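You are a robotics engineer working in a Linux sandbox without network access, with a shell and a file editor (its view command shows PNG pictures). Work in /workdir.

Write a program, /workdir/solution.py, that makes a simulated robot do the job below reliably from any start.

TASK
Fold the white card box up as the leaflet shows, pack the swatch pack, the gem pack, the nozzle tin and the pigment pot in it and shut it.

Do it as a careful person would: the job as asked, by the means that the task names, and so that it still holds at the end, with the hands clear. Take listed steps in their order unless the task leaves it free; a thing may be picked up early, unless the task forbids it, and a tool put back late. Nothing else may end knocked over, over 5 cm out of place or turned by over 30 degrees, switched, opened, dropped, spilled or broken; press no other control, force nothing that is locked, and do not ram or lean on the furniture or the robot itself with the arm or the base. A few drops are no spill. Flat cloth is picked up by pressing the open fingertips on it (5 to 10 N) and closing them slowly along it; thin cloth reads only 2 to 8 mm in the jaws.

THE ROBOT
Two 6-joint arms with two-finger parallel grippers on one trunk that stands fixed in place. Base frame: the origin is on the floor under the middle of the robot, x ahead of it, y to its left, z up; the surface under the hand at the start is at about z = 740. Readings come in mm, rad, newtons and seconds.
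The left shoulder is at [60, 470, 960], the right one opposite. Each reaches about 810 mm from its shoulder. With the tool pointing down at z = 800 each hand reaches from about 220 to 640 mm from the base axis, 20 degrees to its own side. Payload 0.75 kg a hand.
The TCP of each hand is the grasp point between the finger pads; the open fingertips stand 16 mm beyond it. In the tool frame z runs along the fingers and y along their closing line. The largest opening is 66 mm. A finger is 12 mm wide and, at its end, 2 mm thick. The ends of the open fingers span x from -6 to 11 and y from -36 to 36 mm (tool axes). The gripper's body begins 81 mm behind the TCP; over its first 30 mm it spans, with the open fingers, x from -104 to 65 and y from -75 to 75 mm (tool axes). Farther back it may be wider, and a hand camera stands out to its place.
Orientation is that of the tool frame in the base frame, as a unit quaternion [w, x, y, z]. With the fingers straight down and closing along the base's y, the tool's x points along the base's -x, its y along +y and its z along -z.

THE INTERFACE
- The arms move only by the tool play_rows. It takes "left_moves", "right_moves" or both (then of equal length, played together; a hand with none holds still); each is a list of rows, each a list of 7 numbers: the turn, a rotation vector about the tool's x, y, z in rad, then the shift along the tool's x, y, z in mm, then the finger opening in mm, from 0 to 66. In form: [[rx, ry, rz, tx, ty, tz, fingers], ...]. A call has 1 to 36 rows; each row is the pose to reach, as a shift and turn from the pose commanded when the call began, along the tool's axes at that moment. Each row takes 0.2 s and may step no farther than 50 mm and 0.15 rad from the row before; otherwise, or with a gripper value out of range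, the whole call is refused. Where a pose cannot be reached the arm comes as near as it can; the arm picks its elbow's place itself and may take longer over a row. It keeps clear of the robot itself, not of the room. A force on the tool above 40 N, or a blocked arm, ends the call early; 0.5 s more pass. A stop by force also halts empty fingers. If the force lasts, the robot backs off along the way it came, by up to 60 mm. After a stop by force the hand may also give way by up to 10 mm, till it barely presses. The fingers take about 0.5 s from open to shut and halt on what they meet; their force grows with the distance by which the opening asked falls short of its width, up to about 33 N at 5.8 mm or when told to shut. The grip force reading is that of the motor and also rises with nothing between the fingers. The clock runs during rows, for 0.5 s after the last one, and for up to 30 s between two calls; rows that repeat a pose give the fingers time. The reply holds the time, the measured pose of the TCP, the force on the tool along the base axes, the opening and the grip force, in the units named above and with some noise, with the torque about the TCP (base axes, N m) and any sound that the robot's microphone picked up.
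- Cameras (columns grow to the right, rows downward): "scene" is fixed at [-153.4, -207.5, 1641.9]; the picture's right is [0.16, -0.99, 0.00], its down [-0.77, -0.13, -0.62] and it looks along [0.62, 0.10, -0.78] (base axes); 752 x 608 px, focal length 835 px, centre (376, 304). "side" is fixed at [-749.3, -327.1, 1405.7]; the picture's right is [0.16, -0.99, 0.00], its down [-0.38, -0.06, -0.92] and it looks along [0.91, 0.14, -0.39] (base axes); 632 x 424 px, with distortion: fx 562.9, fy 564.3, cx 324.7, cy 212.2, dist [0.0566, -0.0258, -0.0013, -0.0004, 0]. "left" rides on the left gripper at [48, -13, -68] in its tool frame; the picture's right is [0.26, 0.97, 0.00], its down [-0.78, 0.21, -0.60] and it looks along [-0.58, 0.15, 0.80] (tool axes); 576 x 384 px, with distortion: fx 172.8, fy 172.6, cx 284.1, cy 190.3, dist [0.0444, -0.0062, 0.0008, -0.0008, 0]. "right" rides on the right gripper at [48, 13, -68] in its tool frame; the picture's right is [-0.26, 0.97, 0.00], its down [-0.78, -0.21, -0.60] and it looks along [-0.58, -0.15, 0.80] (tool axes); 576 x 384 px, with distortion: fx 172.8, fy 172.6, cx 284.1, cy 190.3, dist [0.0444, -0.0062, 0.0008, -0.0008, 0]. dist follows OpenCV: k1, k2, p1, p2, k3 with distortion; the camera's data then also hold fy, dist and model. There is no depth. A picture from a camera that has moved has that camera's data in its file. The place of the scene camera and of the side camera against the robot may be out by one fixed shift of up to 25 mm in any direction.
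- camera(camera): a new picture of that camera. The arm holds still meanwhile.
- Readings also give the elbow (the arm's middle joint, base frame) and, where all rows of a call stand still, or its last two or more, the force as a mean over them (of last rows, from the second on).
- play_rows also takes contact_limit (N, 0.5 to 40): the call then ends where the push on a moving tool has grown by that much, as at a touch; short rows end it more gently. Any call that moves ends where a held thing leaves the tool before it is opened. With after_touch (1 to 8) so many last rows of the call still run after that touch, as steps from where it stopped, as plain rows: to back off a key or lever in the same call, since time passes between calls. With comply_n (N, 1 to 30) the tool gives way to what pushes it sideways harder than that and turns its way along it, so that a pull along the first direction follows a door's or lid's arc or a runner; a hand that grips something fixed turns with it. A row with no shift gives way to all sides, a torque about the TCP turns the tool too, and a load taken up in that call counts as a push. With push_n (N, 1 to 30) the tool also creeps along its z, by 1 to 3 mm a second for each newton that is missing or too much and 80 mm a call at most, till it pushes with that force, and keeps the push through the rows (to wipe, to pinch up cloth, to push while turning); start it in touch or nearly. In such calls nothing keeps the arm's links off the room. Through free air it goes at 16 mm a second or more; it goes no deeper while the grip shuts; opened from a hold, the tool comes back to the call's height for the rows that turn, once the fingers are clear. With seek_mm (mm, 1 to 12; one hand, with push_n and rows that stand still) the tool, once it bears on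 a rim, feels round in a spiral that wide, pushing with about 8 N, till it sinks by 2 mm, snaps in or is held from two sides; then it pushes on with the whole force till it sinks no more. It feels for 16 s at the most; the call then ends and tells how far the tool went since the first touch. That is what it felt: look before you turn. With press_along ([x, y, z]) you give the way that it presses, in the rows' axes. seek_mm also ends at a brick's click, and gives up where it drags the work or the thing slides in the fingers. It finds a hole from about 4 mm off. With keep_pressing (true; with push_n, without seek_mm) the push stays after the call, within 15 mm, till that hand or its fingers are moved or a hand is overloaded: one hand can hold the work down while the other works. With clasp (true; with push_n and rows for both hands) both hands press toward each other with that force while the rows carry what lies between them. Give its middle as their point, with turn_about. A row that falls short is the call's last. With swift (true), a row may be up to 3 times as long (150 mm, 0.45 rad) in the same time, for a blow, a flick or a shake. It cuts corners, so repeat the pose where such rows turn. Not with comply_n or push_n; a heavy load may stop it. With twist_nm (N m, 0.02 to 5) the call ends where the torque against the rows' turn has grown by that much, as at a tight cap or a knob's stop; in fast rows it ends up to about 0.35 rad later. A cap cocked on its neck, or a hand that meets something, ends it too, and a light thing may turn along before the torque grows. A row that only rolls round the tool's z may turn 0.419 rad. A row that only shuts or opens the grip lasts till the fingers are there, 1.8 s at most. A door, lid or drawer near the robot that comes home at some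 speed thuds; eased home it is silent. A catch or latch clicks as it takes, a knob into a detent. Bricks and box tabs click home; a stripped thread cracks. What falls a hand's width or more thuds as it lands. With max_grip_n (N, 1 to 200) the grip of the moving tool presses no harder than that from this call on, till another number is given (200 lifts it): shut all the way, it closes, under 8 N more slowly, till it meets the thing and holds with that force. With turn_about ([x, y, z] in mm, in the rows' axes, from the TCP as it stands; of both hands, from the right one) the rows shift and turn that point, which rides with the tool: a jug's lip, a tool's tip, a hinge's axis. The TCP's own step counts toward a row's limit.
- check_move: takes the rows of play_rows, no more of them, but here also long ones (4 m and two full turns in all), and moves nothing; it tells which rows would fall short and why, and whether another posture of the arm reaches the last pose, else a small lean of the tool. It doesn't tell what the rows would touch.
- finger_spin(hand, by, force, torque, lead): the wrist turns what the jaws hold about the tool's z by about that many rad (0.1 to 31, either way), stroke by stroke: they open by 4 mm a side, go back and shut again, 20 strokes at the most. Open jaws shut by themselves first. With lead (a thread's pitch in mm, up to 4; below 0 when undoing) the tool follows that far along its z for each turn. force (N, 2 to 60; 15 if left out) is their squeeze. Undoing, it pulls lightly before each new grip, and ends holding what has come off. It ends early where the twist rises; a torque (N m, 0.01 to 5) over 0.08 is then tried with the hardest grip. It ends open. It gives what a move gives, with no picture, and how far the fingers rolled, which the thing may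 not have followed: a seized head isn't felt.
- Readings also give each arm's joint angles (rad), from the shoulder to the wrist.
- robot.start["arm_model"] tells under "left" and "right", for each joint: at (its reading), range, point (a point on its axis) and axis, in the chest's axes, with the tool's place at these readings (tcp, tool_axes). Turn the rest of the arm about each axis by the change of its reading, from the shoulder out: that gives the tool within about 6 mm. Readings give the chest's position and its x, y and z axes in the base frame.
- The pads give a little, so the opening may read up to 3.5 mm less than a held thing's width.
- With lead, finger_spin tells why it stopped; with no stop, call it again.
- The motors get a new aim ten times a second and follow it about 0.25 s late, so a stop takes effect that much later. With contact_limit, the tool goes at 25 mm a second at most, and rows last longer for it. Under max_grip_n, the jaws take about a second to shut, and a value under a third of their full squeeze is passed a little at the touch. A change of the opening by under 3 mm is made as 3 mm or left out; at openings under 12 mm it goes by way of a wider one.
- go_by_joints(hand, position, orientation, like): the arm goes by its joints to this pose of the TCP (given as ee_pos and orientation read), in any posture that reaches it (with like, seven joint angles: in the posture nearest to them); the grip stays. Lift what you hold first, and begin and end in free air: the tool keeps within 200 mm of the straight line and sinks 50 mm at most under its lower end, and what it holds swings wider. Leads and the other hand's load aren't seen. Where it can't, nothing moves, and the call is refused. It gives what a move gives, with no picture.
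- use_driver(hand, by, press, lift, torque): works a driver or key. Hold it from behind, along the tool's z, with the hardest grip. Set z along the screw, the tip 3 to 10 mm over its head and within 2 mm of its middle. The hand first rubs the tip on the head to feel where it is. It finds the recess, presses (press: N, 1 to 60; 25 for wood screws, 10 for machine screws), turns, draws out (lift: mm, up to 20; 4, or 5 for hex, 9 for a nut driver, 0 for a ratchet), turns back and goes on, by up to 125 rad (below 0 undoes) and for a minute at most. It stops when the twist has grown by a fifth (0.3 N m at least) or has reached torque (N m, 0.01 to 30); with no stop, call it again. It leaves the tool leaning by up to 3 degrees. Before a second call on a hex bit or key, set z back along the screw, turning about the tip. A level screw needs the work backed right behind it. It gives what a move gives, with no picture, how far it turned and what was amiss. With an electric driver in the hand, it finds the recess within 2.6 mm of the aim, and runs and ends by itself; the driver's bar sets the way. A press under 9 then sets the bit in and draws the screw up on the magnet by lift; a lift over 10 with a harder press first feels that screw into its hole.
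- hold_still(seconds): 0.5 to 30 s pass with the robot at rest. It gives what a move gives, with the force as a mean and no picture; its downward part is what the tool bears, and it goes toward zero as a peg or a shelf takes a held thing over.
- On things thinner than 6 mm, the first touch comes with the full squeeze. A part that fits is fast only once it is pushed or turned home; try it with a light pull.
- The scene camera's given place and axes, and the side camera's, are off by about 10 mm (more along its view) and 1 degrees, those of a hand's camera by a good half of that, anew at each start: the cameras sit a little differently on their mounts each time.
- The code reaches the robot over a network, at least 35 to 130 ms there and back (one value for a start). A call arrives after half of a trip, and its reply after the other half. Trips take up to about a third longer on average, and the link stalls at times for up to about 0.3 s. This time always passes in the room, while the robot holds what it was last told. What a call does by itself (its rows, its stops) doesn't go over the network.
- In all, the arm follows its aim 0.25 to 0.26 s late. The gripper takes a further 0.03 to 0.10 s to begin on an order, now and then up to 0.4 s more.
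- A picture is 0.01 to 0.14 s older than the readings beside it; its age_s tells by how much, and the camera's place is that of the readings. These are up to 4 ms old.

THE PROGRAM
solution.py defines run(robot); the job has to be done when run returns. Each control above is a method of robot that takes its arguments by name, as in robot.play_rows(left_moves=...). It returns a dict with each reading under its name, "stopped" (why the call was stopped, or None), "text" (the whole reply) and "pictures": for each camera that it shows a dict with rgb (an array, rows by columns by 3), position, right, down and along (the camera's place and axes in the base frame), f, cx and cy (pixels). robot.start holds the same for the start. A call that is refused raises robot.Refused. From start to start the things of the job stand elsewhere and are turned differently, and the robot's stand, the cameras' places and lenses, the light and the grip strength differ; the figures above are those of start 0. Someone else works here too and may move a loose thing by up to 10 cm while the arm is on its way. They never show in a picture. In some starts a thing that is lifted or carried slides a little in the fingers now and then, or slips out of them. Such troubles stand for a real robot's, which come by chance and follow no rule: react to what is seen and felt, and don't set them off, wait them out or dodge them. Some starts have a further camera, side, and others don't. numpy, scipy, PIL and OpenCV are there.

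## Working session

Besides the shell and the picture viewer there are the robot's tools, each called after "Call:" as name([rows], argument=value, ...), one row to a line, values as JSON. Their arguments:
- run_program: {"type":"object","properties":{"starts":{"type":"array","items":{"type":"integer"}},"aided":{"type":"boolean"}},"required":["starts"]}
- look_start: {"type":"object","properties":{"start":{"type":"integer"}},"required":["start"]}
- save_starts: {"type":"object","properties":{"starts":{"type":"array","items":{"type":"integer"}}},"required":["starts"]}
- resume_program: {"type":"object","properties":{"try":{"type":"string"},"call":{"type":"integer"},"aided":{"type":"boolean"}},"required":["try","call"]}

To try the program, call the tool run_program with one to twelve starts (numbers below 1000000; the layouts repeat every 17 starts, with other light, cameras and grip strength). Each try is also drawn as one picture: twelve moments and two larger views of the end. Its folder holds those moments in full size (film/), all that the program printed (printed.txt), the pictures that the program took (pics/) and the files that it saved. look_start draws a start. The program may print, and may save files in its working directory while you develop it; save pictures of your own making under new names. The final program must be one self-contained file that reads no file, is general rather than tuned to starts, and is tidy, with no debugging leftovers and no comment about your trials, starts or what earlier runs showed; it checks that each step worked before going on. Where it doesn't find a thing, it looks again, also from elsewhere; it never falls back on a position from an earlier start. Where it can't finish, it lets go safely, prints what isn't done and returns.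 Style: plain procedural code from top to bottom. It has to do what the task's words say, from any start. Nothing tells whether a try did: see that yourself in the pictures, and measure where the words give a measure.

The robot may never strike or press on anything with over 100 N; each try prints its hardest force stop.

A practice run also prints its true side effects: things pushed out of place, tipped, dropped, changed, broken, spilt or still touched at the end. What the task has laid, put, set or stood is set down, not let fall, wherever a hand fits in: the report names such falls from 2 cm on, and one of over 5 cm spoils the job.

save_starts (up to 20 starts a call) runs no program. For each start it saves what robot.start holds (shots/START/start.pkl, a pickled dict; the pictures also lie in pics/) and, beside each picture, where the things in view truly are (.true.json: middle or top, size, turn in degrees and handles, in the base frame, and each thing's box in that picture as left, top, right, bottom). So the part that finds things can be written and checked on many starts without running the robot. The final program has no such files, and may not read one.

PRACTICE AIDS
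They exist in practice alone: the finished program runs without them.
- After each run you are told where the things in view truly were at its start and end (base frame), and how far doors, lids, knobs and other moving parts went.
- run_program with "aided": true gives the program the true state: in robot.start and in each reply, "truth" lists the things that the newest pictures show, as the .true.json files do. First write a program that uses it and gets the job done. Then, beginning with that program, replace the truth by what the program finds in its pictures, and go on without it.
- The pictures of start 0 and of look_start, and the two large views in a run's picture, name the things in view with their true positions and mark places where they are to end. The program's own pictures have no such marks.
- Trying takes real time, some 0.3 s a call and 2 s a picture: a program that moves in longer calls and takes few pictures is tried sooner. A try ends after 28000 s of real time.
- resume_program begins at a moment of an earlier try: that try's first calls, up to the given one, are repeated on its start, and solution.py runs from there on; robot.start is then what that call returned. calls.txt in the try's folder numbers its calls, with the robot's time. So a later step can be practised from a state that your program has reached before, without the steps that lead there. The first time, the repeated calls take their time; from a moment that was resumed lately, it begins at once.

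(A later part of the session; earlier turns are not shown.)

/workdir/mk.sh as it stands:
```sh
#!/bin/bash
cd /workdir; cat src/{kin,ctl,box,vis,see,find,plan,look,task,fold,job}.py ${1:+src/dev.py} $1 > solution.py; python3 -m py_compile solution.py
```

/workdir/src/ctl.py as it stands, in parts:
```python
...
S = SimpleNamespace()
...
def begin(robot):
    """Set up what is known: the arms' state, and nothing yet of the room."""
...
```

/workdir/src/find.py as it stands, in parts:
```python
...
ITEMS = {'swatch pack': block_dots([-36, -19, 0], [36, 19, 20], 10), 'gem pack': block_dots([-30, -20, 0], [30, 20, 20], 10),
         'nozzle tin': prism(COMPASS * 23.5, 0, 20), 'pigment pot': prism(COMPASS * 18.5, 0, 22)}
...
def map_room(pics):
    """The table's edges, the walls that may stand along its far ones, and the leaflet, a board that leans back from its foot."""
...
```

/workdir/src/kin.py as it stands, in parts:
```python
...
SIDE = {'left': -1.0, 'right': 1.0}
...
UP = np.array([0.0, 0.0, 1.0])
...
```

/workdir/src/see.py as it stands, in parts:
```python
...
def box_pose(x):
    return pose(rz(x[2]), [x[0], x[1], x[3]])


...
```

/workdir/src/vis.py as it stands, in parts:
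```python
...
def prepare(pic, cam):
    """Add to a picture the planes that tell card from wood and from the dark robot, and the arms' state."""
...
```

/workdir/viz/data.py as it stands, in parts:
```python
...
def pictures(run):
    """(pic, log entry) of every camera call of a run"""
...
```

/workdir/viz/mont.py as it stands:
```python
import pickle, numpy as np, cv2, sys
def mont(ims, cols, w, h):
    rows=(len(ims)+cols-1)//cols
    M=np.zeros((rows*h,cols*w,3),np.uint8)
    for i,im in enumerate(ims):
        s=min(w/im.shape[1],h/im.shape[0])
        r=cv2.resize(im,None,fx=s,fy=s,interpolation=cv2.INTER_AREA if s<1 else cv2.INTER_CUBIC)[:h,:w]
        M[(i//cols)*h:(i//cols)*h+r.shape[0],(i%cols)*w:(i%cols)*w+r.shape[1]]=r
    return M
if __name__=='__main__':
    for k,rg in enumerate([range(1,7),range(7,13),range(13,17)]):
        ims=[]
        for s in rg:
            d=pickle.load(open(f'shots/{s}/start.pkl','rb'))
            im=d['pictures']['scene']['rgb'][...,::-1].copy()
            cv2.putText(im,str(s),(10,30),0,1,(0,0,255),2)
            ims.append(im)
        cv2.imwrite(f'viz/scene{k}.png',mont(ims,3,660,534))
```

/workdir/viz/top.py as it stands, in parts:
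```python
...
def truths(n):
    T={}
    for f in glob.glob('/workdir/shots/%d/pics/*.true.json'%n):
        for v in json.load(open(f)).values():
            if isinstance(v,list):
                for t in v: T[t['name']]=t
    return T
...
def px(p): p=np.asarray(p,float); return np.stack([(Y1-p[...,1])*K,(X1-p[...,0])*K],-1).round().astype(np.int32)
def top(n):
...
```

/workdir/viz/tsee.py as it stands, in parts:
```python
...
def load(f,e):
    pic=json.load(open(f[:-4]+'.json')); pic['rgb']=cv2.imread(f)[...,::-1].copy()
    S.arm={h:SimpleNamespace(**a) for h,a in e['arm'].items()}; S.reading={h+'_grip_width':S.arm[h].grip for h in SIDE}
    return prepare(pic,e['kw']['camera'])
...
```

```bash
cd /workdir && cat src/fold.py src/dev.py; cat viz/fake.py viz/tfind.py viz/top.py
```

```text
# ---------------------------------------------------------------- folding

TILTS = (-40, -30, -20, -10, 0, 10, 20, 30, 40)
FRONT = ('front wall', 'wall top', 'inner wall')
SIDES = ('right side', 'left side')
WINGS = ('right lid wing', 'left lid wing')
EARS = ('right front ear', 'left front ear', 'right back ear', 'left back ear')
ROLL = [(85, 130, 25, 30), (85, 70, 25, 30), (30, 80, 32, 60), (-5, 81, 36, 60), (-24, 75, 36, 48), (-28, 64, 24, 42), (-29, 54, 14, 40),
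        (-30, 42, 8, 38), (-26, 30, 4, 32), (-18, 20, 0, 23), (-11, 14, 0, 14)]


def pinned(F, way, pin, roll, width):
    """The tool pose with the inner fingertip on the card, `pin` mm inside of a crease, and the hand rolled inward."""
    tilt, flip, w = way
    return F @ on_tip(stance(tilt, -roll, flip), [-pin, w, CARD / 2 - 1], -flip * width / 2)


def plan_pin(name, rows):
    """A posture for rows of (pin, roll, opening) at a crease."""
    F, options = crease_frame(name), []
    for way in product(TILTS, (1, -1), (0, -18, 18)):
        poses = [shift(UP) @ pinned(F, way, *row) for row in rows]
        widths = [row[2] for row in rows[:1] + rows]
        options += [option(h, [shift(70 * UP) @ poses[0]] + poses, widths, abs(way[0]) / 100 + abs(way[2]) / 150, way=way) for h in SIDE]
    return best(options, np.concatenate([raised_dots(without=family([name])), room_dots()]), 'fold the ' + name)


def pin_down(name, rows):
    """Press the inner fingertip down by a crease; gives the hand and its pose for any (pin, roll, opening)."""
    o = fitted(lambda: plan_pin(name, rows))
    F = crease_frame(name)
    park(OTHER[o.hand])
    press(o, 17)
    return o.hand, lambda *row: pinned(F, o.way, *row)


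def nip_up(name, passes):
    """Raise a panel with one hand: one fingertip pins the crease, the other finger nips the edge, and the hand rolls."""
    length = PANELS[name].length
    wide = min(length + 10, 66)
    h, at = pin_down(name, [(5, -3, wide), (3, 24, length), (3, 46, length - 12)])
    for k in range(passes):
        move(h, at(3, -3 * (k == 0), length * np.cos(np.radians(S.ang[name]))), 4, 0, max_grip_n=11)
        move(h, aimed(h))
        width = S.reading[h + '_grip_width']
        move(h, [at(3, roll, max(width - 2, 10)) for roll in (15, 30, 46)], 5)
        wait(2)
        S.ang[name] = 0.55 * (S.ang[name] + 49)
        S.arm[h].push = -9 * UP
        move(h, [at(3, 30, (width + wide) / 2), at(3, 15, wide), at(3, 0, wide)], 7, [(width + wide) / 2, wide, wide])
        S.arm[h].push = -17 * UP
    lift_off(h)


def lay_over(name, top):
    """Pin the card well inside of a raised panel and close the jaws, which lays the panel over toward the angle `top`."""
    length = PANELS[name].length
    pin = min(60 - length * np.cos(np.radians(S.ang[name])), length + 5)
    roll = np.interp(top, [90, 130], [6, 26 + 9 * (pin < 40)])
    r = np.radians(roll)
    a = min(np.radians(top), np.pi / 2 + r + np.arcsin(min(pin * np.cos(r) / length, 1)))
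    end = (1.5 + pin * np.sin(a) - 1.5 * np.cos(a)) / np.sin(a - r)
    rows = [(pin, 0, 66), (pin, roll / 2, max(59, end)), (pin, roll, max(47, end)), (pin, roll, (max(47, end) + end) / 2), (pin, roll, end)]
    h, at = pin_down(name, rows)
    move(h, [at(*row) for row in rows[1:]], 3, [row[2] - 1.5 for row in rows[1:]], max_grip_n=200 if top > 100 else 7)
    wait(3)
    lean(h, -6 * UP)
    move(h, [at(*row) for row in rows[-2::-1]], 5, [row[2] for row in rows[-2::-1]])
    S.ang[name] = max(0.58 * np.degrees(a), S.ang[name])
    lift_off(h)


def stand_up(name, least, top):
    """Work a panel till it stays at the angle `least` or more."""
    def work():
        if S.ang[name] < 53:
            nip_up(name, 3 if S.ang[name] < 20 else 2 if S.ang[name] < 38 else 1)
        else:
            lay_over(name, top)
    persist(lambda: S.ang[name] >= least, work, {name: (0, 125)}, 'the %s does not stay up' % name, 7)


def plan_held(names, options, shapes, what):
    """How one hand may take panels through a row of shapes while the other holds the base down."""
    swept = [raised_dots(a) for a in shapes]
    workers = ranked(options, [np.concatenate([raised_dots(a, without=names), room_dots()]) for a in shapes], swept)
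    spots = BASE_SPOTS * bool(workers)
    around = np.unique(np.concatenate(swept + [room_dots()]).round(), axis=0)
    return best_pair(workers, ranked(holds(spots, (60, 26), frames(S.B, S.ang)[names[0]][:3, 3]), around), what)


def hold_for(worker, holder):
    """Put the holding hand down on the base and bring the working hand to its start."""
    park(worker.hand)
    press(holder, 15)
    travel(worker.hand, worker.T[0], worker.width[0])
    arrive(worker, 3)
    return worker.hand, worker


def plan_ear(name):
    F = crease_frame(name)
    out, inward = F[:3, 0], unit(F[:3, 2] * [1, 1, 0])
    G = pose(np.array([-inward, np.cross(UP, -inward), UP]).T, apply(F, [0, -27 * np.sign(F[2, 1]), 0]) + 7 * UP)
    sense = np.sign(out @ G[:3, 1])
    steps = np.r_[S.ang[name], S.ang[name], np.linspace(S.ang[name], 164, 9)]
    a = np.radians(steps)
    clear = np.r_[22, 22, 3 + 5 * np.abs(np.sin(a[2:]))]
    ahead, inside = 42 * np.cos(a) + clear * np.sin(a), 42 * np.sin(a) - clear * np.cos(a)
    path = list(zip(-inside, sense * ahead, np.r_[70, np.zeros(len(steps) - 1)], np.interp(steps, [90, 160], [0, -12])))
    options = [option(h, [G @ pose(stance(-sense * tilt, slant + more, flip), p) @ shift(-TIP - [0, flip * 23, 0]) for *p, more in path],
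                      46, abs(tilt - 25) / 40 + abs(slant - 5) / 30)
               for h, tilt, slant, flip in product(SIDE, (15, 20, 25, 30, 35), (0, 5, 10), (1, -1))]
    return plan_held([name, PANELS[name].parent], options, [{name: a} for a in steps], 'fold the ' + name)


def fold_ear(name):
    """Swing an ear in with the pad of one finger, low down so that the side wall stays upright."""
    h, o = hold_for(*fitted(lambda: plan_ear(name)))
    move(h, o.T[1:], 5)
    wait(3)
    move(h, o.T[9:4:-1], 8)
    S.ang[name] = 85
    S.ang[PANELS[name].parent] = min(S.ang[PANELS[name].parent], 80)
    lift_off(h)
    lift_off(OTHER[h])


def sweeps(F, rows, places, tilts=TILTS):
    """Ways to take a fingertip along rows of (x, z, slant, opening, finger: 1 outer, -1 inner) in the frame of a crease."""
    return [option(h, [F @ on_tip(stance(tilt, slant, flip), [x, w, z], finger * flip * wide / 2) for x, z, slant, wide, finger in rows],
                   [r[3] for r in rows], abs(tilt) / 60 + abs(w) / 150) for h, tilt, flip, w in product(SIDE, tilts, (1, -1), places)]


def plan_front():
    F, now = crease_frame('front wall'), tuple(S.ang[n] for n in FRONT)
    later = [(7, 2, 16), (15, 5, 19), (26, 9, 22), (38, 12, 24), (55, 12, 24), (75, 12, 24), (90, 12, 24)]
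    shapes = [dict(zip(FRONT, np.maximum(a, now))) for a in [now] * 3 + later]
    edges = [apply(inv(F) @ frames(S.B, {**S.ang, **a})['inner wall'], [50.6, 0, 0])[[0, 2]] for a in shapes]
    tips = [(edges[0][0] + 10, 70), (edges[0][0] + 10, 1.5)] + [(x - 4, max(z - 13, 1.5)) for x, z in edges[2:7]] + [(36, 72), (16, 72), (-4, 72)]
    options = sweeps(F, [(x, z, 12 if k < 7 else 5, 66 if k < 7 else 50, 1) for k, (x, z) in enumerate(tips)], (-10, 0, 10))
    return plan_held(FRONT, options, shapes, 'raise the front wall')


def raise_front():
    """Get a finger under the creased inner wall and push the front upright with it."""
    if S.ang['inner wall'] < 10:
        return nip_up('inner wall', 1)
    h, o = hold_for(*fitted(plan_front))
    move(h, o.T[1:], 4, o.width[1:])
    wait(3)
    move(h, [o.T[7], shift(35 * S.B[:3, 0]) @ o.T[7]], 10, 66)
    S.ang.update(zip(FRONT, (45, 1, 19)))
    lift_off(h, 50)
    lift_off(OTHER[h])


def plan_lock():
    """One hand's roll and pinch of the front, the other's hold on the base meanwhile, and its press on the wall's top."""
    F = crease_frame('front wall')
    around = np.concatenate([raised_dots(without=FRONT + EARS[:2]), room_dots()])
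    rolls = ranked(sweeps(F, [r + (-1,) for r in ROLL], (-35, -20, 20, 35), (-30, -20, -10, 10, 20, 30)), around)
    presses = []
    for w, way, tilt, roll in product((-62, -48, 48, 62), range(0, 360, 20), (10, 20, 30, 40), (0, 90, 180, 270)):
        R = rz(np.radians(way)) @ stance(tilt, 0, 1) @ rz(np.radians(roll))
        if abs(R[0, 0]) > 0.75 and (roll % 180 or R[0, 0] * R[2, 0] > 0):
            T = S.B @ on_tip(R, [70.5, w, 58.5])
            presses += [option(h, [shift(40 * UP) @ T, T], 0, tilt / 60) for h in SIDE]
    ends = [option(o.hand, o.T[-1:], 10, score=o.score, whole=o) for o in rolls]
    end, push = best_pair(ends, ranked(presses, room_dots()), 'lock the front wall', 3)
    holders = ranked(holds(BASE_SPOTS, (60, 26), F[:3, 3]), np.concatenate([raised_dots(dict(zip(FRONT, (85, 15, 80)))), room_dots()]))
    return end.whole, best_pair([end.whole], holders, 'roll the front wall')[1], push


def lock_front():
    """Roll the inner wall down over the ears, pinch it to the front wall and press on the wall's top till the tabs click."""
    roll, holder, push = fitted(plan_lock)
    h, g = roll.hand, push.hand
    park(h)
    press(holder, 15)
    travel(h, roll.T[0], 30)
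    move(h, roll.T[1], 15)
    settle(h)
    S.clicks = 0
    move(h, roll.T[2:5], 4, roll.width[2:5])
    S.arm[h].push = -4 * UP
    move(h, roll.T[5:], 4, roll.width[5:])
    set_grip(h, 0)
    wait(3)
    lean(h, -12 * UP)
    lean(h, -5 * UP)
    S.ang.update(zip(FRONT, (90, 58, 121)))
    lift_off(g)
    travel(g, push.T[0], 0)
    arrive(push)
    move(g, shift(-UP) @ push.T[1], 2.5)
    for force, pinch in ((20, 10), (27, 6)):
        if S.clicks < 2:
            lean(g, -force * UP)
            set_grip(h, 0, pinch)
            wait(2)
    lift_off(g)
    lean(h, 0 * UP)
    set_grip(h, 30)
    lift_off(h)
    if S.clicks < 2:
        S.ang.update(zip(FRONT, (55, 33, 68)))
        raise Trouble('the tabs did not click')
    S.ang.update({**dict(zip(FRONT, (89.5, 86, 93))), **dict.fromkeys(SIDES + EARS[:2], 89.0)})
    S.fast = set(FRONT + SIDES + EARS[:2])


def lid_shape(total):
    back = min(0.62 * total, 90)
    return {'back wall': back, 'lid': total - back}


def plan_raise():
    totals, options = [0, 0, 12, 25, 40, 55, 67, 78], []
    shapes = [lid_shape(t) for t in totals]
    for h, (wing, s), along, flip in product(SIDE, zip(WINGS, (1, -1)), (-15, 0), (1, -1)):
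        spots = [apply(frames(S.B, {**S.ang, **a})[wing], [24, s * along, 0]) for a in shapes]
        turns = [S.B[:3, :3] @ ry(np.radians(max(0.3 * t, t - 48))) @ rz(s * np.pi / 2) @ stance(0, -3, flip) for t in totals]
        poses = [pose(R, p - R @ TIP) for R, p in zip(turns, spots)]
        options.append(option(h, [shift(60 * UP) @ poses[0]] + poses[1:], [30, 30] + [3] * 6))
    return plan_held(('base',) + WINGS, options, shapes, 'raise the lid')


def raise_lid():
    """Take the lid by a wing and lift it, so that it stays well off the table."""
    h, o = hold_for(*fitted(lambda: (plan_shut(22), plan_raise()))[1])
    move(h, o.T[1], 3)
    set_grip(h, 0)
    move(h, o.T[2:], 8)
    wait(3)
    move(h, o.T[[6, 5, 4]], 10)
    set_grip(h, 30)
    move(h, o.T[4] @ shift(-60 * UP), 12)
    S.ang.update({'back wall': 22, 'lid': 0.1})
    lift_off(OTHER[h])


def astride(slope, bend, on_lid, on_flap):
    """Place, tilt and opening that put one fingertip on the lid and the other on its flap (box frame), so far from their corner."""
    F = frames(np.eye(4), {**S.ang, 'back wall': 90, 'lid': 90 - slope, 'lid flap': bend})
    a, b = apply(F['lid'], [PANELS['lid'].length - on_lid, 0, -1.5]), apply(F['lid flap'], [on_flap, 0, -1.5])
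    tilt, width = max(np.arctan2(a[2] - b[2], b[0] - a[0]), 0.22), np.linalg.norm(b - a)
    return b - width / 2 * ry(tilt)[:, 0], np.degrees(tilt), width


def plan_shut(now):
    """One hand's push on the lid from the angle `now`, the other's hold on the front wall meanwhile, and its tuck of the flap."""
    path = [(now, 170, 34), (now, 170, 34), (now, 125, 34), (55, 120, 6), (75, 110, 0), (95, 75, 0), (115, 55, 0), (130, 55, 0), (143, 55, 0)]
    shapes = [lid_shape(t) if t > now else {'back wall': now - S.ang['lid']} for t, _, _ in path]
    spots = [apply(frames(S.B, {**S.ang, **a})['lid'], [r, 0, -1.5 - gap]) for a, (_, r, gap) in zip(shapes, path)]
    spots = [spots[0] + 100 * UP] + spots[1:] + list(apply(S.B, [(-70, 0, 95), (-98, 0, 68), (-92, 0, 43), (-81.6, 0, 43)]))
    shapes += shapes[-1:] * 4
    options, holders, tucks = [], [], []
    for h, tilt, flip in product(SIDE, (45, 55), (1, -1)):
        turns = [S.B[:3, :3] @ ry(-np.radians(tilt if k < 5 else 55)) @ rz(np.pi / 2) @ stance(0, 0, flip) for k in range(len(spots))]
        options.append(option(h, [pose(R, p - R @ TIP) for R, p in zip(turns, spots)], [0] * 10 + [25, 50, 50]))
    pushers = ranked(options, [np.concatenate([raised_dots(a, without=('lid', 'lid flap', 'back wall')), room_dots()]) for a in shapes],
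                     [raised_dots(a) for a in shapes])
    for h, way, flip in product(SIDE, (-20, 0, 20), (1, -1)):
        T = S.B @ on_tip(rz(np.radians(way)) @ stance(0, 40, flip), [74, 0, 56.5])
        holders.append(option(h, [shift(50 * UP) @ T, T], 0, abs(way) / 40))
    push, hold = best_pair(pushers, ranked(holders, room_dots()), 'shut the lid')
    rest = S.ang['lid flap']
    rows = [astride(*r) for r in ((44, rest, 18, 36), (32, rest, 18, 36), (31, 90, 18, 36), (28, 108, 18, 35), (19, 108, 18, 34), (13.5, 106, 18, 27))]
    for slope, tilt, width in ((13, 30, 36), (12, 13, 24), (5, 13, 8), (-0.5, 13, 4)):
        rear = apply(frames(np.eye(4), {**S.ang, 'back wall': 90, 'lid': 90 - slope})['lid'], [125, 0, -1.5])
        rows.append((rear + width / 2 * ry(np.radians(tilt))[:, 0], tilt, width))
    for flip, tilt in product((1, -1), (-15, 0, 15)):
        poses = [S.B @ pose(stance(tilt, t, flip), p - stance(tilt, t, flip) @ TIP) for p, t, _ in rows]
        tucks.append(option(hold.hand, [poses[0] @ shift(-40 * UP)] + poses, [r[2] for r in rows[:1] + rows], abs(tilt) / 20))
    return push, hold, best_pair(ranked(tucks, room_dots()), [option(push.hand, push.T[8:9], 0, score=0)], 'tuck the flap')[0]


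def shut_lid():
    """One hand pushes the lid over and then backs the box; the other holds the front wall, then tucks the flap in and presses the lid home."""
    push, hold, tuck = fitted(lambda: plan_shut(S.ang['back wall'] + S.ang['lid']))
    h, g, ahead = push.hand, hold.hand, S.B[:3, 0]
    park(h)
    press(hold, 18)
    travel(h, push.T[0], 0)
    move(h, push.T[1:6], 10)
    move(h, push.T[6:9], 6)
    S.ang.update({'back wall': 55, 'lid': 30})
    S.arm[g].push = np.zeros(3)
    move(g, [shift(8 * UP) @ hold.T[1], shift(45 * ahead + 25 * UP) @ hold.T[1], shift(45 * ahead) @ tuck.T[0], tuck.T[0]], 14, [0, 0, 50, tuck.width[0]])
    settle(g)
    move(g, tuck.T[1:3], 4, tuck.width[1:3])
    move(h, push.T[9:12], 10, push.width[9:12])
    move(h, push.T[12], 3)
    for k, force in enumerate((3, 5, 5, 5, 2, 0, 0, 0), 3):
        S.arm[h].push, S.arm[g].push = force * ahead, -force * ahead
        play({h: [S.arm[h].aim]})
        move(g, tuck.T[k], 3, tuck.width[k])
    wait(4)
    S.ang.update({'back wall': 88, 'lid': 92, 'lid flap': 87})
    move(h, push.T[[11, 10]], 10)
    lift_off(g, 90)
    lift_off(h)

import pickle, os, time
np.set_printoptions(precision=1, suppress=True, linewidth=200)
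LOG=[]; S.talk=0
class Spy:
    def __init__(s,robot,n=0): s.r=robot; s.start=robot.start; s.Refused=robot.Refused; s.n=n; s.truth={}; s.see(robot.start)
    def see(s,r):
        for t in r.get('truth') or []: s.truth[t['name'].replace('white card box ','')]=t
    def __getattr__(s,k):
        def f(**kw):
            s.n+=1
            r=getattr(s.r,k)(**kw)
            for a in r:
                if not any(w in a for w in ('left','right','chest','clock','stopped','text','pictures','truth','taken')): print('   ##',s.n,a,r[a])
            if r.get('stopped') and 'held thing' not in r['stopped']: print('   ##',s.n,r['stopped'][:70])
            if k=='camera':
                s.see(r)
            LOG.append(dict(n=s.n,call=k,kw=kw if k=='camera' else None,r={a:b for a,b in r.items() if a not in('pictures','text')},arm={h:dict(vars(a)) for h,a in S.arm.items()},B=getattr(S,'B',None),ang=dict(getattr(S,'ang',{}))))
            return r
        return f
def mark(name):
    pickle.dump((S.robot.n,{k:v for k,v in vars(S).items() if k not in('robot','talk')}),open('state_%s.pkl'%name,'wb'))
    print('== mark',name,'call',S.robot.n,'t',S.reading['clock'])
def restore(robot,path):
    n,d=pickle.load(open(path,'rb')); vars(S).update(d); S.robot=Spy(robot,n); S.carrying=False
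    for a in S.arm.values(): vars(a).setdefault('adrift',False)
SHORT={'right side':'S+','left side':'S-','right front ear':'F+','left front ear':'F-','right back ear':'B+','left back ear':'B-','front wall':'fw','wall top':'top','inner wall':'in','back wall':'bw','lid':'lid','right lid wing':'W+','left lid wing':'W-','lid flap':'flap'}
def peek(tag='',cams=('scene',)):
    S.robot.truth={}
    for c in cams: S.robot.camera(camera=c)
    t=S.robot.truth; b=t.get('white card box')
    print('[%d] %s:'%(S.robot.n,tag),b and (b['centre'],b['yaw'],b['tilt']),' '.join('%s=%d'%(s,t[k]['now']) for k,s in SHORT.items() if k in t))
def fmt(v,d=0): return ','.join('%.*f'%(d,x) for x in v)
def tell(h,tag=''):
    Bi=inv(S.B); a=apply(Bi@where(h),TIP); print(' ',tag,h[0],fmt(a),'miss',fmt(a-apply(Bi@aimed(h),TIP),1),'F',fmt(Bi[:3,:3]@S.reading[h+'_wrist_force']),'w%.0f'%S.reading[h+'_grip_width'])
def true_box():
    b=S.robot.truth['white card box']; return np.array([*b['centre'][:2],np.radians(b['yaw']-90),740.])
def harness(robot,body,state=None):
    if state: restore(robot,state)
    else: begin(Spy(robot))
    try: body()
    except Exception:
        import traceback; print(traceback.format_exc()[-900:])
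    pickle.dump(LOG,open('log.pkl','wb'))
def ang(cam,*names):
    S.robot.truth={}; S.robot.camera(camera=cam); t=S.robot.truth; b=t.get('white card box')
    return ' '.join('%s=%.1f'%(s,t[k]['now']) for k,s in SHORT.items() if k in t and s in names)+(' box %d %d %d %d'%(*b['centre'],b['yaw']) if b else '')
def about(p,axis,a):
    R=turn(unit(axis)*np.radians(a)); return pose(R,np.array(p,float)-R@np.array(p,float))
def rebox(true0=(451,-26,-268)):
    peek('rebox',('scene',)); S.B=box_pose(S.places[0]+(true_box()-[true0[0],true0[1],np.radians(true0[2]),740]))
def observe(tag=''):
    S.robot.truth={}
    for c in ('scene','left','right'): S.robot.camera(camera=c)
    t=S.robot.truth
    for k in PANELS:
        if k in t: S.ang[k]=t[k]['now']
    b=true_box(); S.B=box_pose(S.place0+b-S.true0)
    print('[%d] %s t=%.0f:'%(S.robot.n,tag,S.reading['clock']),b[:3]*[1,1,57.3],' '.join('%s=%d'%(s,t[k]['now']) for k,s in SHORT.items() if k in t))
def truth_start():
    S.ang={k:0.0 for k in PANELS}; S.true0=np.array([451,-26,np.radians(-268),740.]); S.place0=S.places[0].copy()
    S.around={k:np.array([[x,y,z] for x in (-25,0,25) for y in (-25,0,25) for z in (0,10)])+c for k,c in dict(a=[340,253,750],b=[545,210,750],c=[527,305,750],d=[620,288,750]).items()}
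# offline dry run of solution.py with an ideal robot (no physics): checks planning only
import sys,pickle,numpy as np,time
src=open('/workdir/solution.py').read(); exec(src)
class Fake:
    Refused=Exception
    def __init__(s): s.start={}; s.t=0
    def rep(s,**k):
        r={'stopped':None,'clock':s.t}
        for h,a in S.arm.items():
            r[h+'_joint angles']=np.insert(a.aim,2,0); r[h+'_ee_pos']=fk(h,a.aim)[:3,3]; r[h+'_grip_width']=a.grip; r[h+'_wrist_force']=np.zeros(3); r[h+'_finger_force']=0
        return r
    def play_rows(s,**k): s.t+=.6+.2*max(len(v) for n,v in k.items() if 'moves' in n); return s.rep()
    def __getattr__(s,k): return s.rep
def observe(tag=''): print('t',S.reading['clock'])
def peek(*a): pass
def ang(*a): return ""
def tell(*a): pass
def mark(n): pass
S.talk=1; import os; os.chdir('/tmp'); run(Fake())
import sys; sys.path.insert(0,'/workdir/viz')
exec(open('/workdir/viz/top.py').read().split("if __name__")[0])
exec(open('/workdir/viz/tsee.py').read().split("if __name__")[0])
def draw(n):
    im=top(n); 
    for e,c in [(e,(0,255,255)) for e in S.table]+[(e,(0,0,255)) for e in S.walls]:
        p=-e[3]*e[:3]; t=np.cross(UP,e[:3]); cv2.line(im,tuple(map(int,px(p-1500*t))),tuple(map(int,px(p+1500*t))),c,1)
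    for p in px(S.around['leaflet']): cv2.circle(im,tuple(map(int,p)),1,(255,0,255),-1)
    return im
ims=[]; WORLD={}
for n in map(int,sys.argv[1:]):
    st=pickle.load(open('/workdir/shots/%d/start.pkl'%n,'rb')); T=truths(n)
    use=[load(f,e) for f,e in pictures('052_start%d'%n)] if glob.glob('/workdir/runs/052_start%d'%n) else []
    use=[p for k,p in enumerate(use) if k%3<2]
    begin(SimpleNamespace(start=st)); S.ang=dict(FLAT); S.around={}; S.B=box_pose([0,0,0,740])
    use+=[prepare(dict(st['pictures'][c]),c) for c in SIDE]; t=time.time()
    S.mounts={h:fit_mount(h,[p for p in use if p['cam']==h]) for h in SIDE}
    for h in SIDE: S.arm[h].mount=MOUNT[h]@dpose(S.mounts[h][0])
    b=T['white card box']; x=np.array([*b['centre'][:2],np.radians(b['yaw']-90),740.])
    def err(B): d=place_of(B)-x; d[2]=(d[2]+np.pi)%(2*np.pi)-np.pi; return fmt(d[:3]*[1,1,57.3])
    find_blank(use); map_room(use); out=''
    for k in ITEMS:
        f=find_item(k,use)
        out+=' |'+k[:3]+' '+' '.join(fmt(B[:2,3]-T[k]['centre'][:2])+(':%d'%((np.degrees(place_of(B)[2])-T[k]['yaw']+90)%180-90) if 'pack' in k else '') for B in f[:2] if k in T)+' n%d bad%d'%(len(f),sum(np.linalg.norm(B[:2,3]-T[k]['centre'][:2])>40 for B in f if k in T))
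    print(n,'%.0fs'%(time.time()-t),err(S.B),len(S.views),out)
    ims.append(draw(n))
cv2.imwrite('/workdir/viz/a.png',mont(ims,4,420,285))
import sys,pickle,json,glob
exec(open('/workdir/solution.py').read()); sys.path.insert(0,'/workdir/viz')
from mont import mont
def truths(n):
    T={}
    for f in glob.glob('/workdir/shots/%d/pics/*.true.json'%n):
        for v in json.load(open(f)).values():
            if isinstance(v,list):
                for t in v: T[t['name']]=t
    return T
X0,X1,Y0,Y1,K=0,950,-750,650,0.4
def px(p): p=np.asarray(p,float); return np.stack([(Y1-p[...,1])*K,(X1-p[...,0])*K],-1).round().astype(np.int32)
def top(n):
    st=pickle.load(open('/workdir/shots/%d/start.pkl'%n,'rb'))
    xs,ys=np.meshgrid(np.arange(X1,X0,-1/K),np.arange(Y1,Y0,-1/K),indexing='ij'); P=np.stack([xs,ys,740+0*xs],-1)
    out=np.zeros(P.shape,np.uint8)
    for c in ('side','scene'):
        if c in st['pictures']:
            p=st['pictures'][c]; uv=project(p,given_pose(p),P).astype(np.float32); im=cv2.remap(p['rgb'][...,::-1],uv[...,0],uv[...,1],1)
            m=(im.max(2)>90)|(out.max(2)==0); out[m]=im[m]
    T=truths(n)
    for k,t in T.items():
        if k.startswith('white card box'):
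            if k=='white card box':
                B=box_pose([*t['centre'][:2],np.radians(t['yaw']-90),740])
                for nme,F in frames(B,{k:0 for k in PANELS}).items(): cv2.polylines(out,[px(apply(F,PANELS[nme].rim))],True,(255,0,0),1)
        else:
            a,b=t['size'][:2]; R=rz(np.radians(t.get('yaw',0))); cv2.polylines(out,[px(np.array([[a,b,0],[a,-b,0],[-a,-b,0],[-a,b,0]])/2@R.T+t['centre'])],True,(0,0,255),1)
    for x in (200,400,600): cv2.line(out,px([x,20]),px([x,-20]),(0,255,0))
    cv2.line(out,px([0,0]),px([900,0]),(0,255,0)); cv2.putText(out,str(n),(5,20),0,.7,(0,255,255),2)
    return out
if __name__=='__main__':
    cv2.imwrite('/workdir/viz/a.png',mont([top(int(n)) for n in sys.argv[1:]],4 if len(sys.argv)>7 else 3,*((448,304) if len(sys.argv)>7 else (560,380))))
```

```bash
cd /workdir && cat viz/tsee.py viz/data.py viz/show.py src/exp9.py; ls runs | tail -20; cat shots/2/pics/000_scene.true.json | head -c 2500
```

```text
import sys,json,time; sys.path.insert(0,'/workdir/viz')
exec(open('/workdir/solution.py').read())
from data import pictures
from mont import mont
def load(f,e):
    pic=json.load(open(f[:-4]+'.json')); pic['rgb']=cv2.imread(f)[...,::-1].copy()
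    S.arm={h:SimpleNamespace(**a) for h,a in e['arm'].items()}; S.reading={h+'_grip_width':S.arm[h].grip for h in SIDE}
    return prepare(pic,e['kw']['camera'])
def overlay(pic,B,angles,tag='',z=2):
    im=cv2.resize(pic['rgb'][...,::-1],None,fx=z,fy=z,interpolation=cv2.INTER_CUBIC); C=camera_pose(pic); F=frames(B,angles)
    e=edges_seen(pic,C,F,list(PANELS),2)
    for a,o,n,f in zip(e.at,e.off,e.n,e.found):
        p=(a-o*n)*z; cv2.circle(im,(int(p[0]),int(p[1])),1,(0,200,0) if f and abs(o)<1.3 else (0,0,255),-1)
    cv2.putText(im,tag,(4,20),0,.7,(0,0,255),2); return im
if __name__=='__main__':
    rng=np.random.default_rng(0); ims=[]; show=sys.argv[2:]
    for run in sys.argv[1].split(','):
        A=None
        for f,e in pictures(run):
            T={t['name'].replace('white card box ',''):t for t in e['r'].get('truth') or []}
            A=A or {k:e['ang'].get(k,0) for k in PANELS}
            for k in PANELS:
                if k in T: A[k]=T[k]['now']
            name=f.split('/')[-1][:-4]
            if 'white card box' in T: b=T['white card box']; x=np.array([*b['centre'][:2],np.radians(b['yaw']-90),740.])
            if 'scene' in f or e['arm'][e['kw']['camera']]['push'].any(): continue
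            pic=load(f,e); A0={k:(v+rng.uniform(-8,8) if abs(v)>2 else 0) for k,v in A.items()}
            t=time.time(); fit=see_box([pic],box_pose(x+rng.uniform(-1,1,4)*[4,4,.03,0]),A0,{})
            d=place_of(fit.B)-x; d[2]=(d[2]+np.pi)%(2*np.pi)-np.pi
            print(name,'%.1fs share %.2f n%d'%(time.time()-t,fit.share,sum(fit.agree.values())),fmt(d[:3]*[1,1,57.3],1),' '.join('%s%d%+d(%d)'%(SHORT[k],A[k],round(fit.angles[k]-A[k]),fit.agree[k]) for k in HINGES if A0[k] and fit.count[k]>4))
            if name in show: ims.append(overlay(pic,fit.B,fit.angles,name))
    if ims: cv2.imwrite('/workdir/viz/a.png',mont(ims,2,860,574))
import pickle,glob,json,cv2,numpy as np,re
def pictures(run):
    """(pic, log entry) of every camera call of a run"""
    run=sorted(glob.glob('/workdir/runs/'+run+'*'))[-1]
    L=[e for e in pickle.load(open(run+'/log.pkl','rb')) if e['call']=='camera']
    fs=sorted(glob.glob(run+'/pics/*.png'),key=lambda f:int(re.search(r'(\d+)_\w+.png',f)[1]))[-len(L):]
    for e,f in zip(L,fs):
        assert f.endswith(e['kw']['camera']+'.png'),(f,e['kw'])
        yield f,e
import sys,glob,cv2; sys.path.insert(0,'/workdir/viz')
from mont import mont
run=sorted(glob.glob('/workdir/runs/*'+sys.argv[1]+'*'))[-1] if sys.argv[1]!='last' else sorted(glob.glob('/workdir/runs/*'))[-1]
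cols=int(sys.argv[2]); w=int(sys.argv[3]); ims=[]
for a in sys.argv[4:]:
    a,_,crop=a.partition('@'); fs=sorted(glob.glob(run+'/pics/*'+a.split(':')[0]+'*.png'))
    if ':' in a: fs=eval('fs[%s]'%a.split(':',1)[1]); fs=[fs] if isinstance(fs,str) else fs
    for f in fs:
        im=cv2.imread(f)
        if crop: x0,y0,x1,y1=map(int,crop.split(',')); im=im[y0:y1,x0:x1]
        im=(255*(im/255.)**0.8).astype('uint8'); s=w/im.shape[1]; im=cv2.resize(im,None,fx=s,fy=s,interpolation=cv2.INTER_CUBIC if s>1 else cv2.INTER_AREA)
        cv2.putText(im,f.split('/')[-1][:-4],(4,16),0,.55,(0,0,255),2); ims.append(im)
cv2.imwrite('/workdir/viz/a.png',mont(ims,cols,w,min(i.shape[0] for i in ims)))
SURVEY = np.array([[0.75, -0.1, 1.6, 0, 1.85, 0.75], [0.65, 0.15, 1.35, 0, 1.25, 0.4], PARK])
def body():
    for h in SIDE: anchor(h,PARK)
    for h in SIDE:
        for q in SURVEY:
            swing({h:q}); take(h)
def run(robot): harness(robot,body)
038_start8
039_start8
040_start8
041_start8
042_start8
043_start8
044_start8
045_start8
046_start8
047_start8
048_start8
049_start8
050_start8
051_start8
052_start18
052_start19
052_start22
052_start24
052_start27
052_start29
{"time_s": 0.0, "things": [{"name": "white card box", "centre": [333.0, -16.0, 741.0], "size": [173.0, 153.0, 3.0], "yaw": -174.0, "tilt": 0, "foot_top_z": [740.0, 743.0], "box": [256, 316, 377, 392]}, {"name": "swatch pack", "centre": [479.0, 303.0, 750.0], "size": [72.0, 38.0, 20.0], "yaw": 127.0, "tilt": 0, "foot_top_z": [740.0, 760.0], "box": [392, 217, 430, 249]}, {"name": "white card box inside", "top": [334.0, -17.0, 743.0], "size": [146.0, 116.0], "yaw": -174.0}, {"name": "gem pack", "centre": [392.0, 244.0, 750.0], "size": [60.0, 40.0, 20.0], "yaw": 106.0, "tilt": 0, "foot_top_z": [740.0, 760.0], "box": [350,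 235, 378, 264]}, {"name": "nozzle tin", "centre": [434.0, 425.0, 750.0], "size": [47.0, 47.0, 20.0], "yaw": 4.0, "tilt": 0, "foot_top_z": [740.0, 760.0], "box": [377, 189, 400, 208]}, {"name": "pigment pot", "centre": [266.0, 395.0, 751.0], "size": [37.0, 37.0, 22.0], "yaw": -124.0, "tilt": 0, "foot_top_z": [740.0, 762.0], "box": [297, 194, 316, 212]}, {"name": "white card box right side", "centre": [221.0, -26.0, 741.0], "moves": "turns", "axis": [-0.1, 1.0, 0.0], "pivot": [247.0, -24.0, 741.0], "now": -0.0, "shut_open": [90.0, 0.0], "box": [219, 320, 265, 393]}, {"name": "white card box front wall", "centre": [324.0, 87.0, 741.0], "moves": "turns", "axis": [1.0, 0.1, 0.0], "pivot": [326.0, 61.0, 741.0], "now": -0.0, "shut_open": [90.0, 0.0], "box": [265, 295, 371, 319]}, {"name": "white card box right front ear", "centre": [211.0, 76.0, 741.0], "handles": [[213.0, 99.0, 741.0]], "moves": "turns", "axis": [1.0, 0.1, 0.0], "pivot": [213.0, 46.0, 741.0], "now": -0.0, "shut_open": [90.0, 0.0], "box": [234, 296, 266, 321]}, {"name": "white card box wall top", "centre": [321.0, 117.0, 741.0], "moves": "turns", "axis": [1.0, 0.1, 0.0], "pivot": [321.0, 113.0, 741.0], "now": -0.0, "shut_open": [90.0, 0.0], "box": [269, 293, 367, 298]}, {"name": "white card box inner wall", "centre": [318.0, 146.0, 741.0], "handles": [[316.0, 164.0, 741.0]], "moves": "turns", "axis": [1.0, 0.1, 0.0], "pivot": [320.0, 120.0, 741.0], "now": -0.0, "shut_open": [90.0, 0.0], "box": [270, 273, 367, 295]}, {"name": "white card box back wall", "centre": [343.0, -118.0, 741.0], "moves": "turns", "axis": [-1.0, -0.1, 0.0], "pivot": [341.0, -92.0, 741.0], "now": -0.0, "shut_open": [90.0, 0.0], "box": [253, 387, 378, 423]}, {"name": "white card box right back ear", "centre": [231.0, -128.0, 741.0], "handles":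 [[237.0, -151.0, 741.0]], "moves": "turns", "axis": [-1.0, -0.1, 0.0]
```

```bash
cd /workdir && cat > viz/world.py <<'EOF'
# cache table/walls/leaflet/items/box for each layout -> viz/world.pkl
import sys; sys.path.insert(0,'/workdir/viz')
exec(open('/workdir/viz/top.py').read().split("if __name__")[0])
exec(open('/workdir/viz/tsee.py').read().split("if __name__")[0])
W={}; ims=[]
st=pickle.load(open('/workdir/shots/19/start.pkl','rb')); begin(SimpleNamespace(start=st))
use=[load(f,e) for f,e in pictures('052_start19')]
lens={}
for h in SIDE:
    own=[p for p in use if p['cam']==h]
    fingers = np.max([p['open'] for p in own], 0) * (np.arange(len(own[0]['open'])) < own[0]['cy'] + 25)[:, None]
    lens[h]={**{k:own[0][k] for k in ('f','fy','cx','cy','dist')},'open':cv2.erode(fingers, np.ones((15, 15)), borderValue=0)}
for L in range(17):
    n={0:17,1:18,10:27,12:29,5:22,7:24,2:19}.get(L,L)
    st=pickle.load(open('/workdir/shots/%d/start.pkl'%n,'rb')); T=truths(n)
    use=[load(f,e) for f,e in pictures('052_start%d'%n)] if glob.glob('/workdir/runs/052_start%d'%n) else []
    begin(SimpleNamespace(start=st))
    use+=[prepare(dict(st['pictures'][c]),c) for c in st['pictures']]
    b=T['white card box']; S.B=box_pose([*b['centre'][:2],np.radians(b['yaw']-90),740.])
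    map_room(use)
    items={k:box_pose([*T[k]['centre'][:2],np.radians(T[k]['yaw']),740.]) for k in ITEMS if k in T}
    W[L]=dict(B=S.B,table=S.table,walls=S.walls,leaflet=S.leaflet,items=items,lens=lens); print(L,n,len(items),len(S.walls))
    im=top(n)
    for e,c in [(e,(0,255,255)) for e in S.table]+[(e,(0,0,255)) for e in S.walls]:
        p=-e[3]*e[:3]; t=np.cross(UP,e[:3]); cv2.line(im,tuple(map(int,px(p-1500*t))),tuple(map(int,px(p+1500*t))),c,1)
    for p in px(S.leaflet): cv2.circle(im,tuple(map(int,p)),1,(255,0,255),-1)
    ims.append(im)
pickle.dump(W,open('/workdir/viz/world.pkl','wb'))
cv2.imwrite('/workdir/viz/a.png',mont(ims,5,392,266))
EOF
./mk.sh && python3 viz/world.py
```

```text
0 17 4 2
1 18 4 3
2 19 4 3
3 3 4 3
4 4 4 3
5 22 4 3
6 6 4 3
7 24 4 3
8 8 4 3
9 9 4 3
10 27 4 3
11 11 4 3
12 29 4 3
13 13 4 3
14 14 4 2
15 15 4 3
16 16 4 3
```

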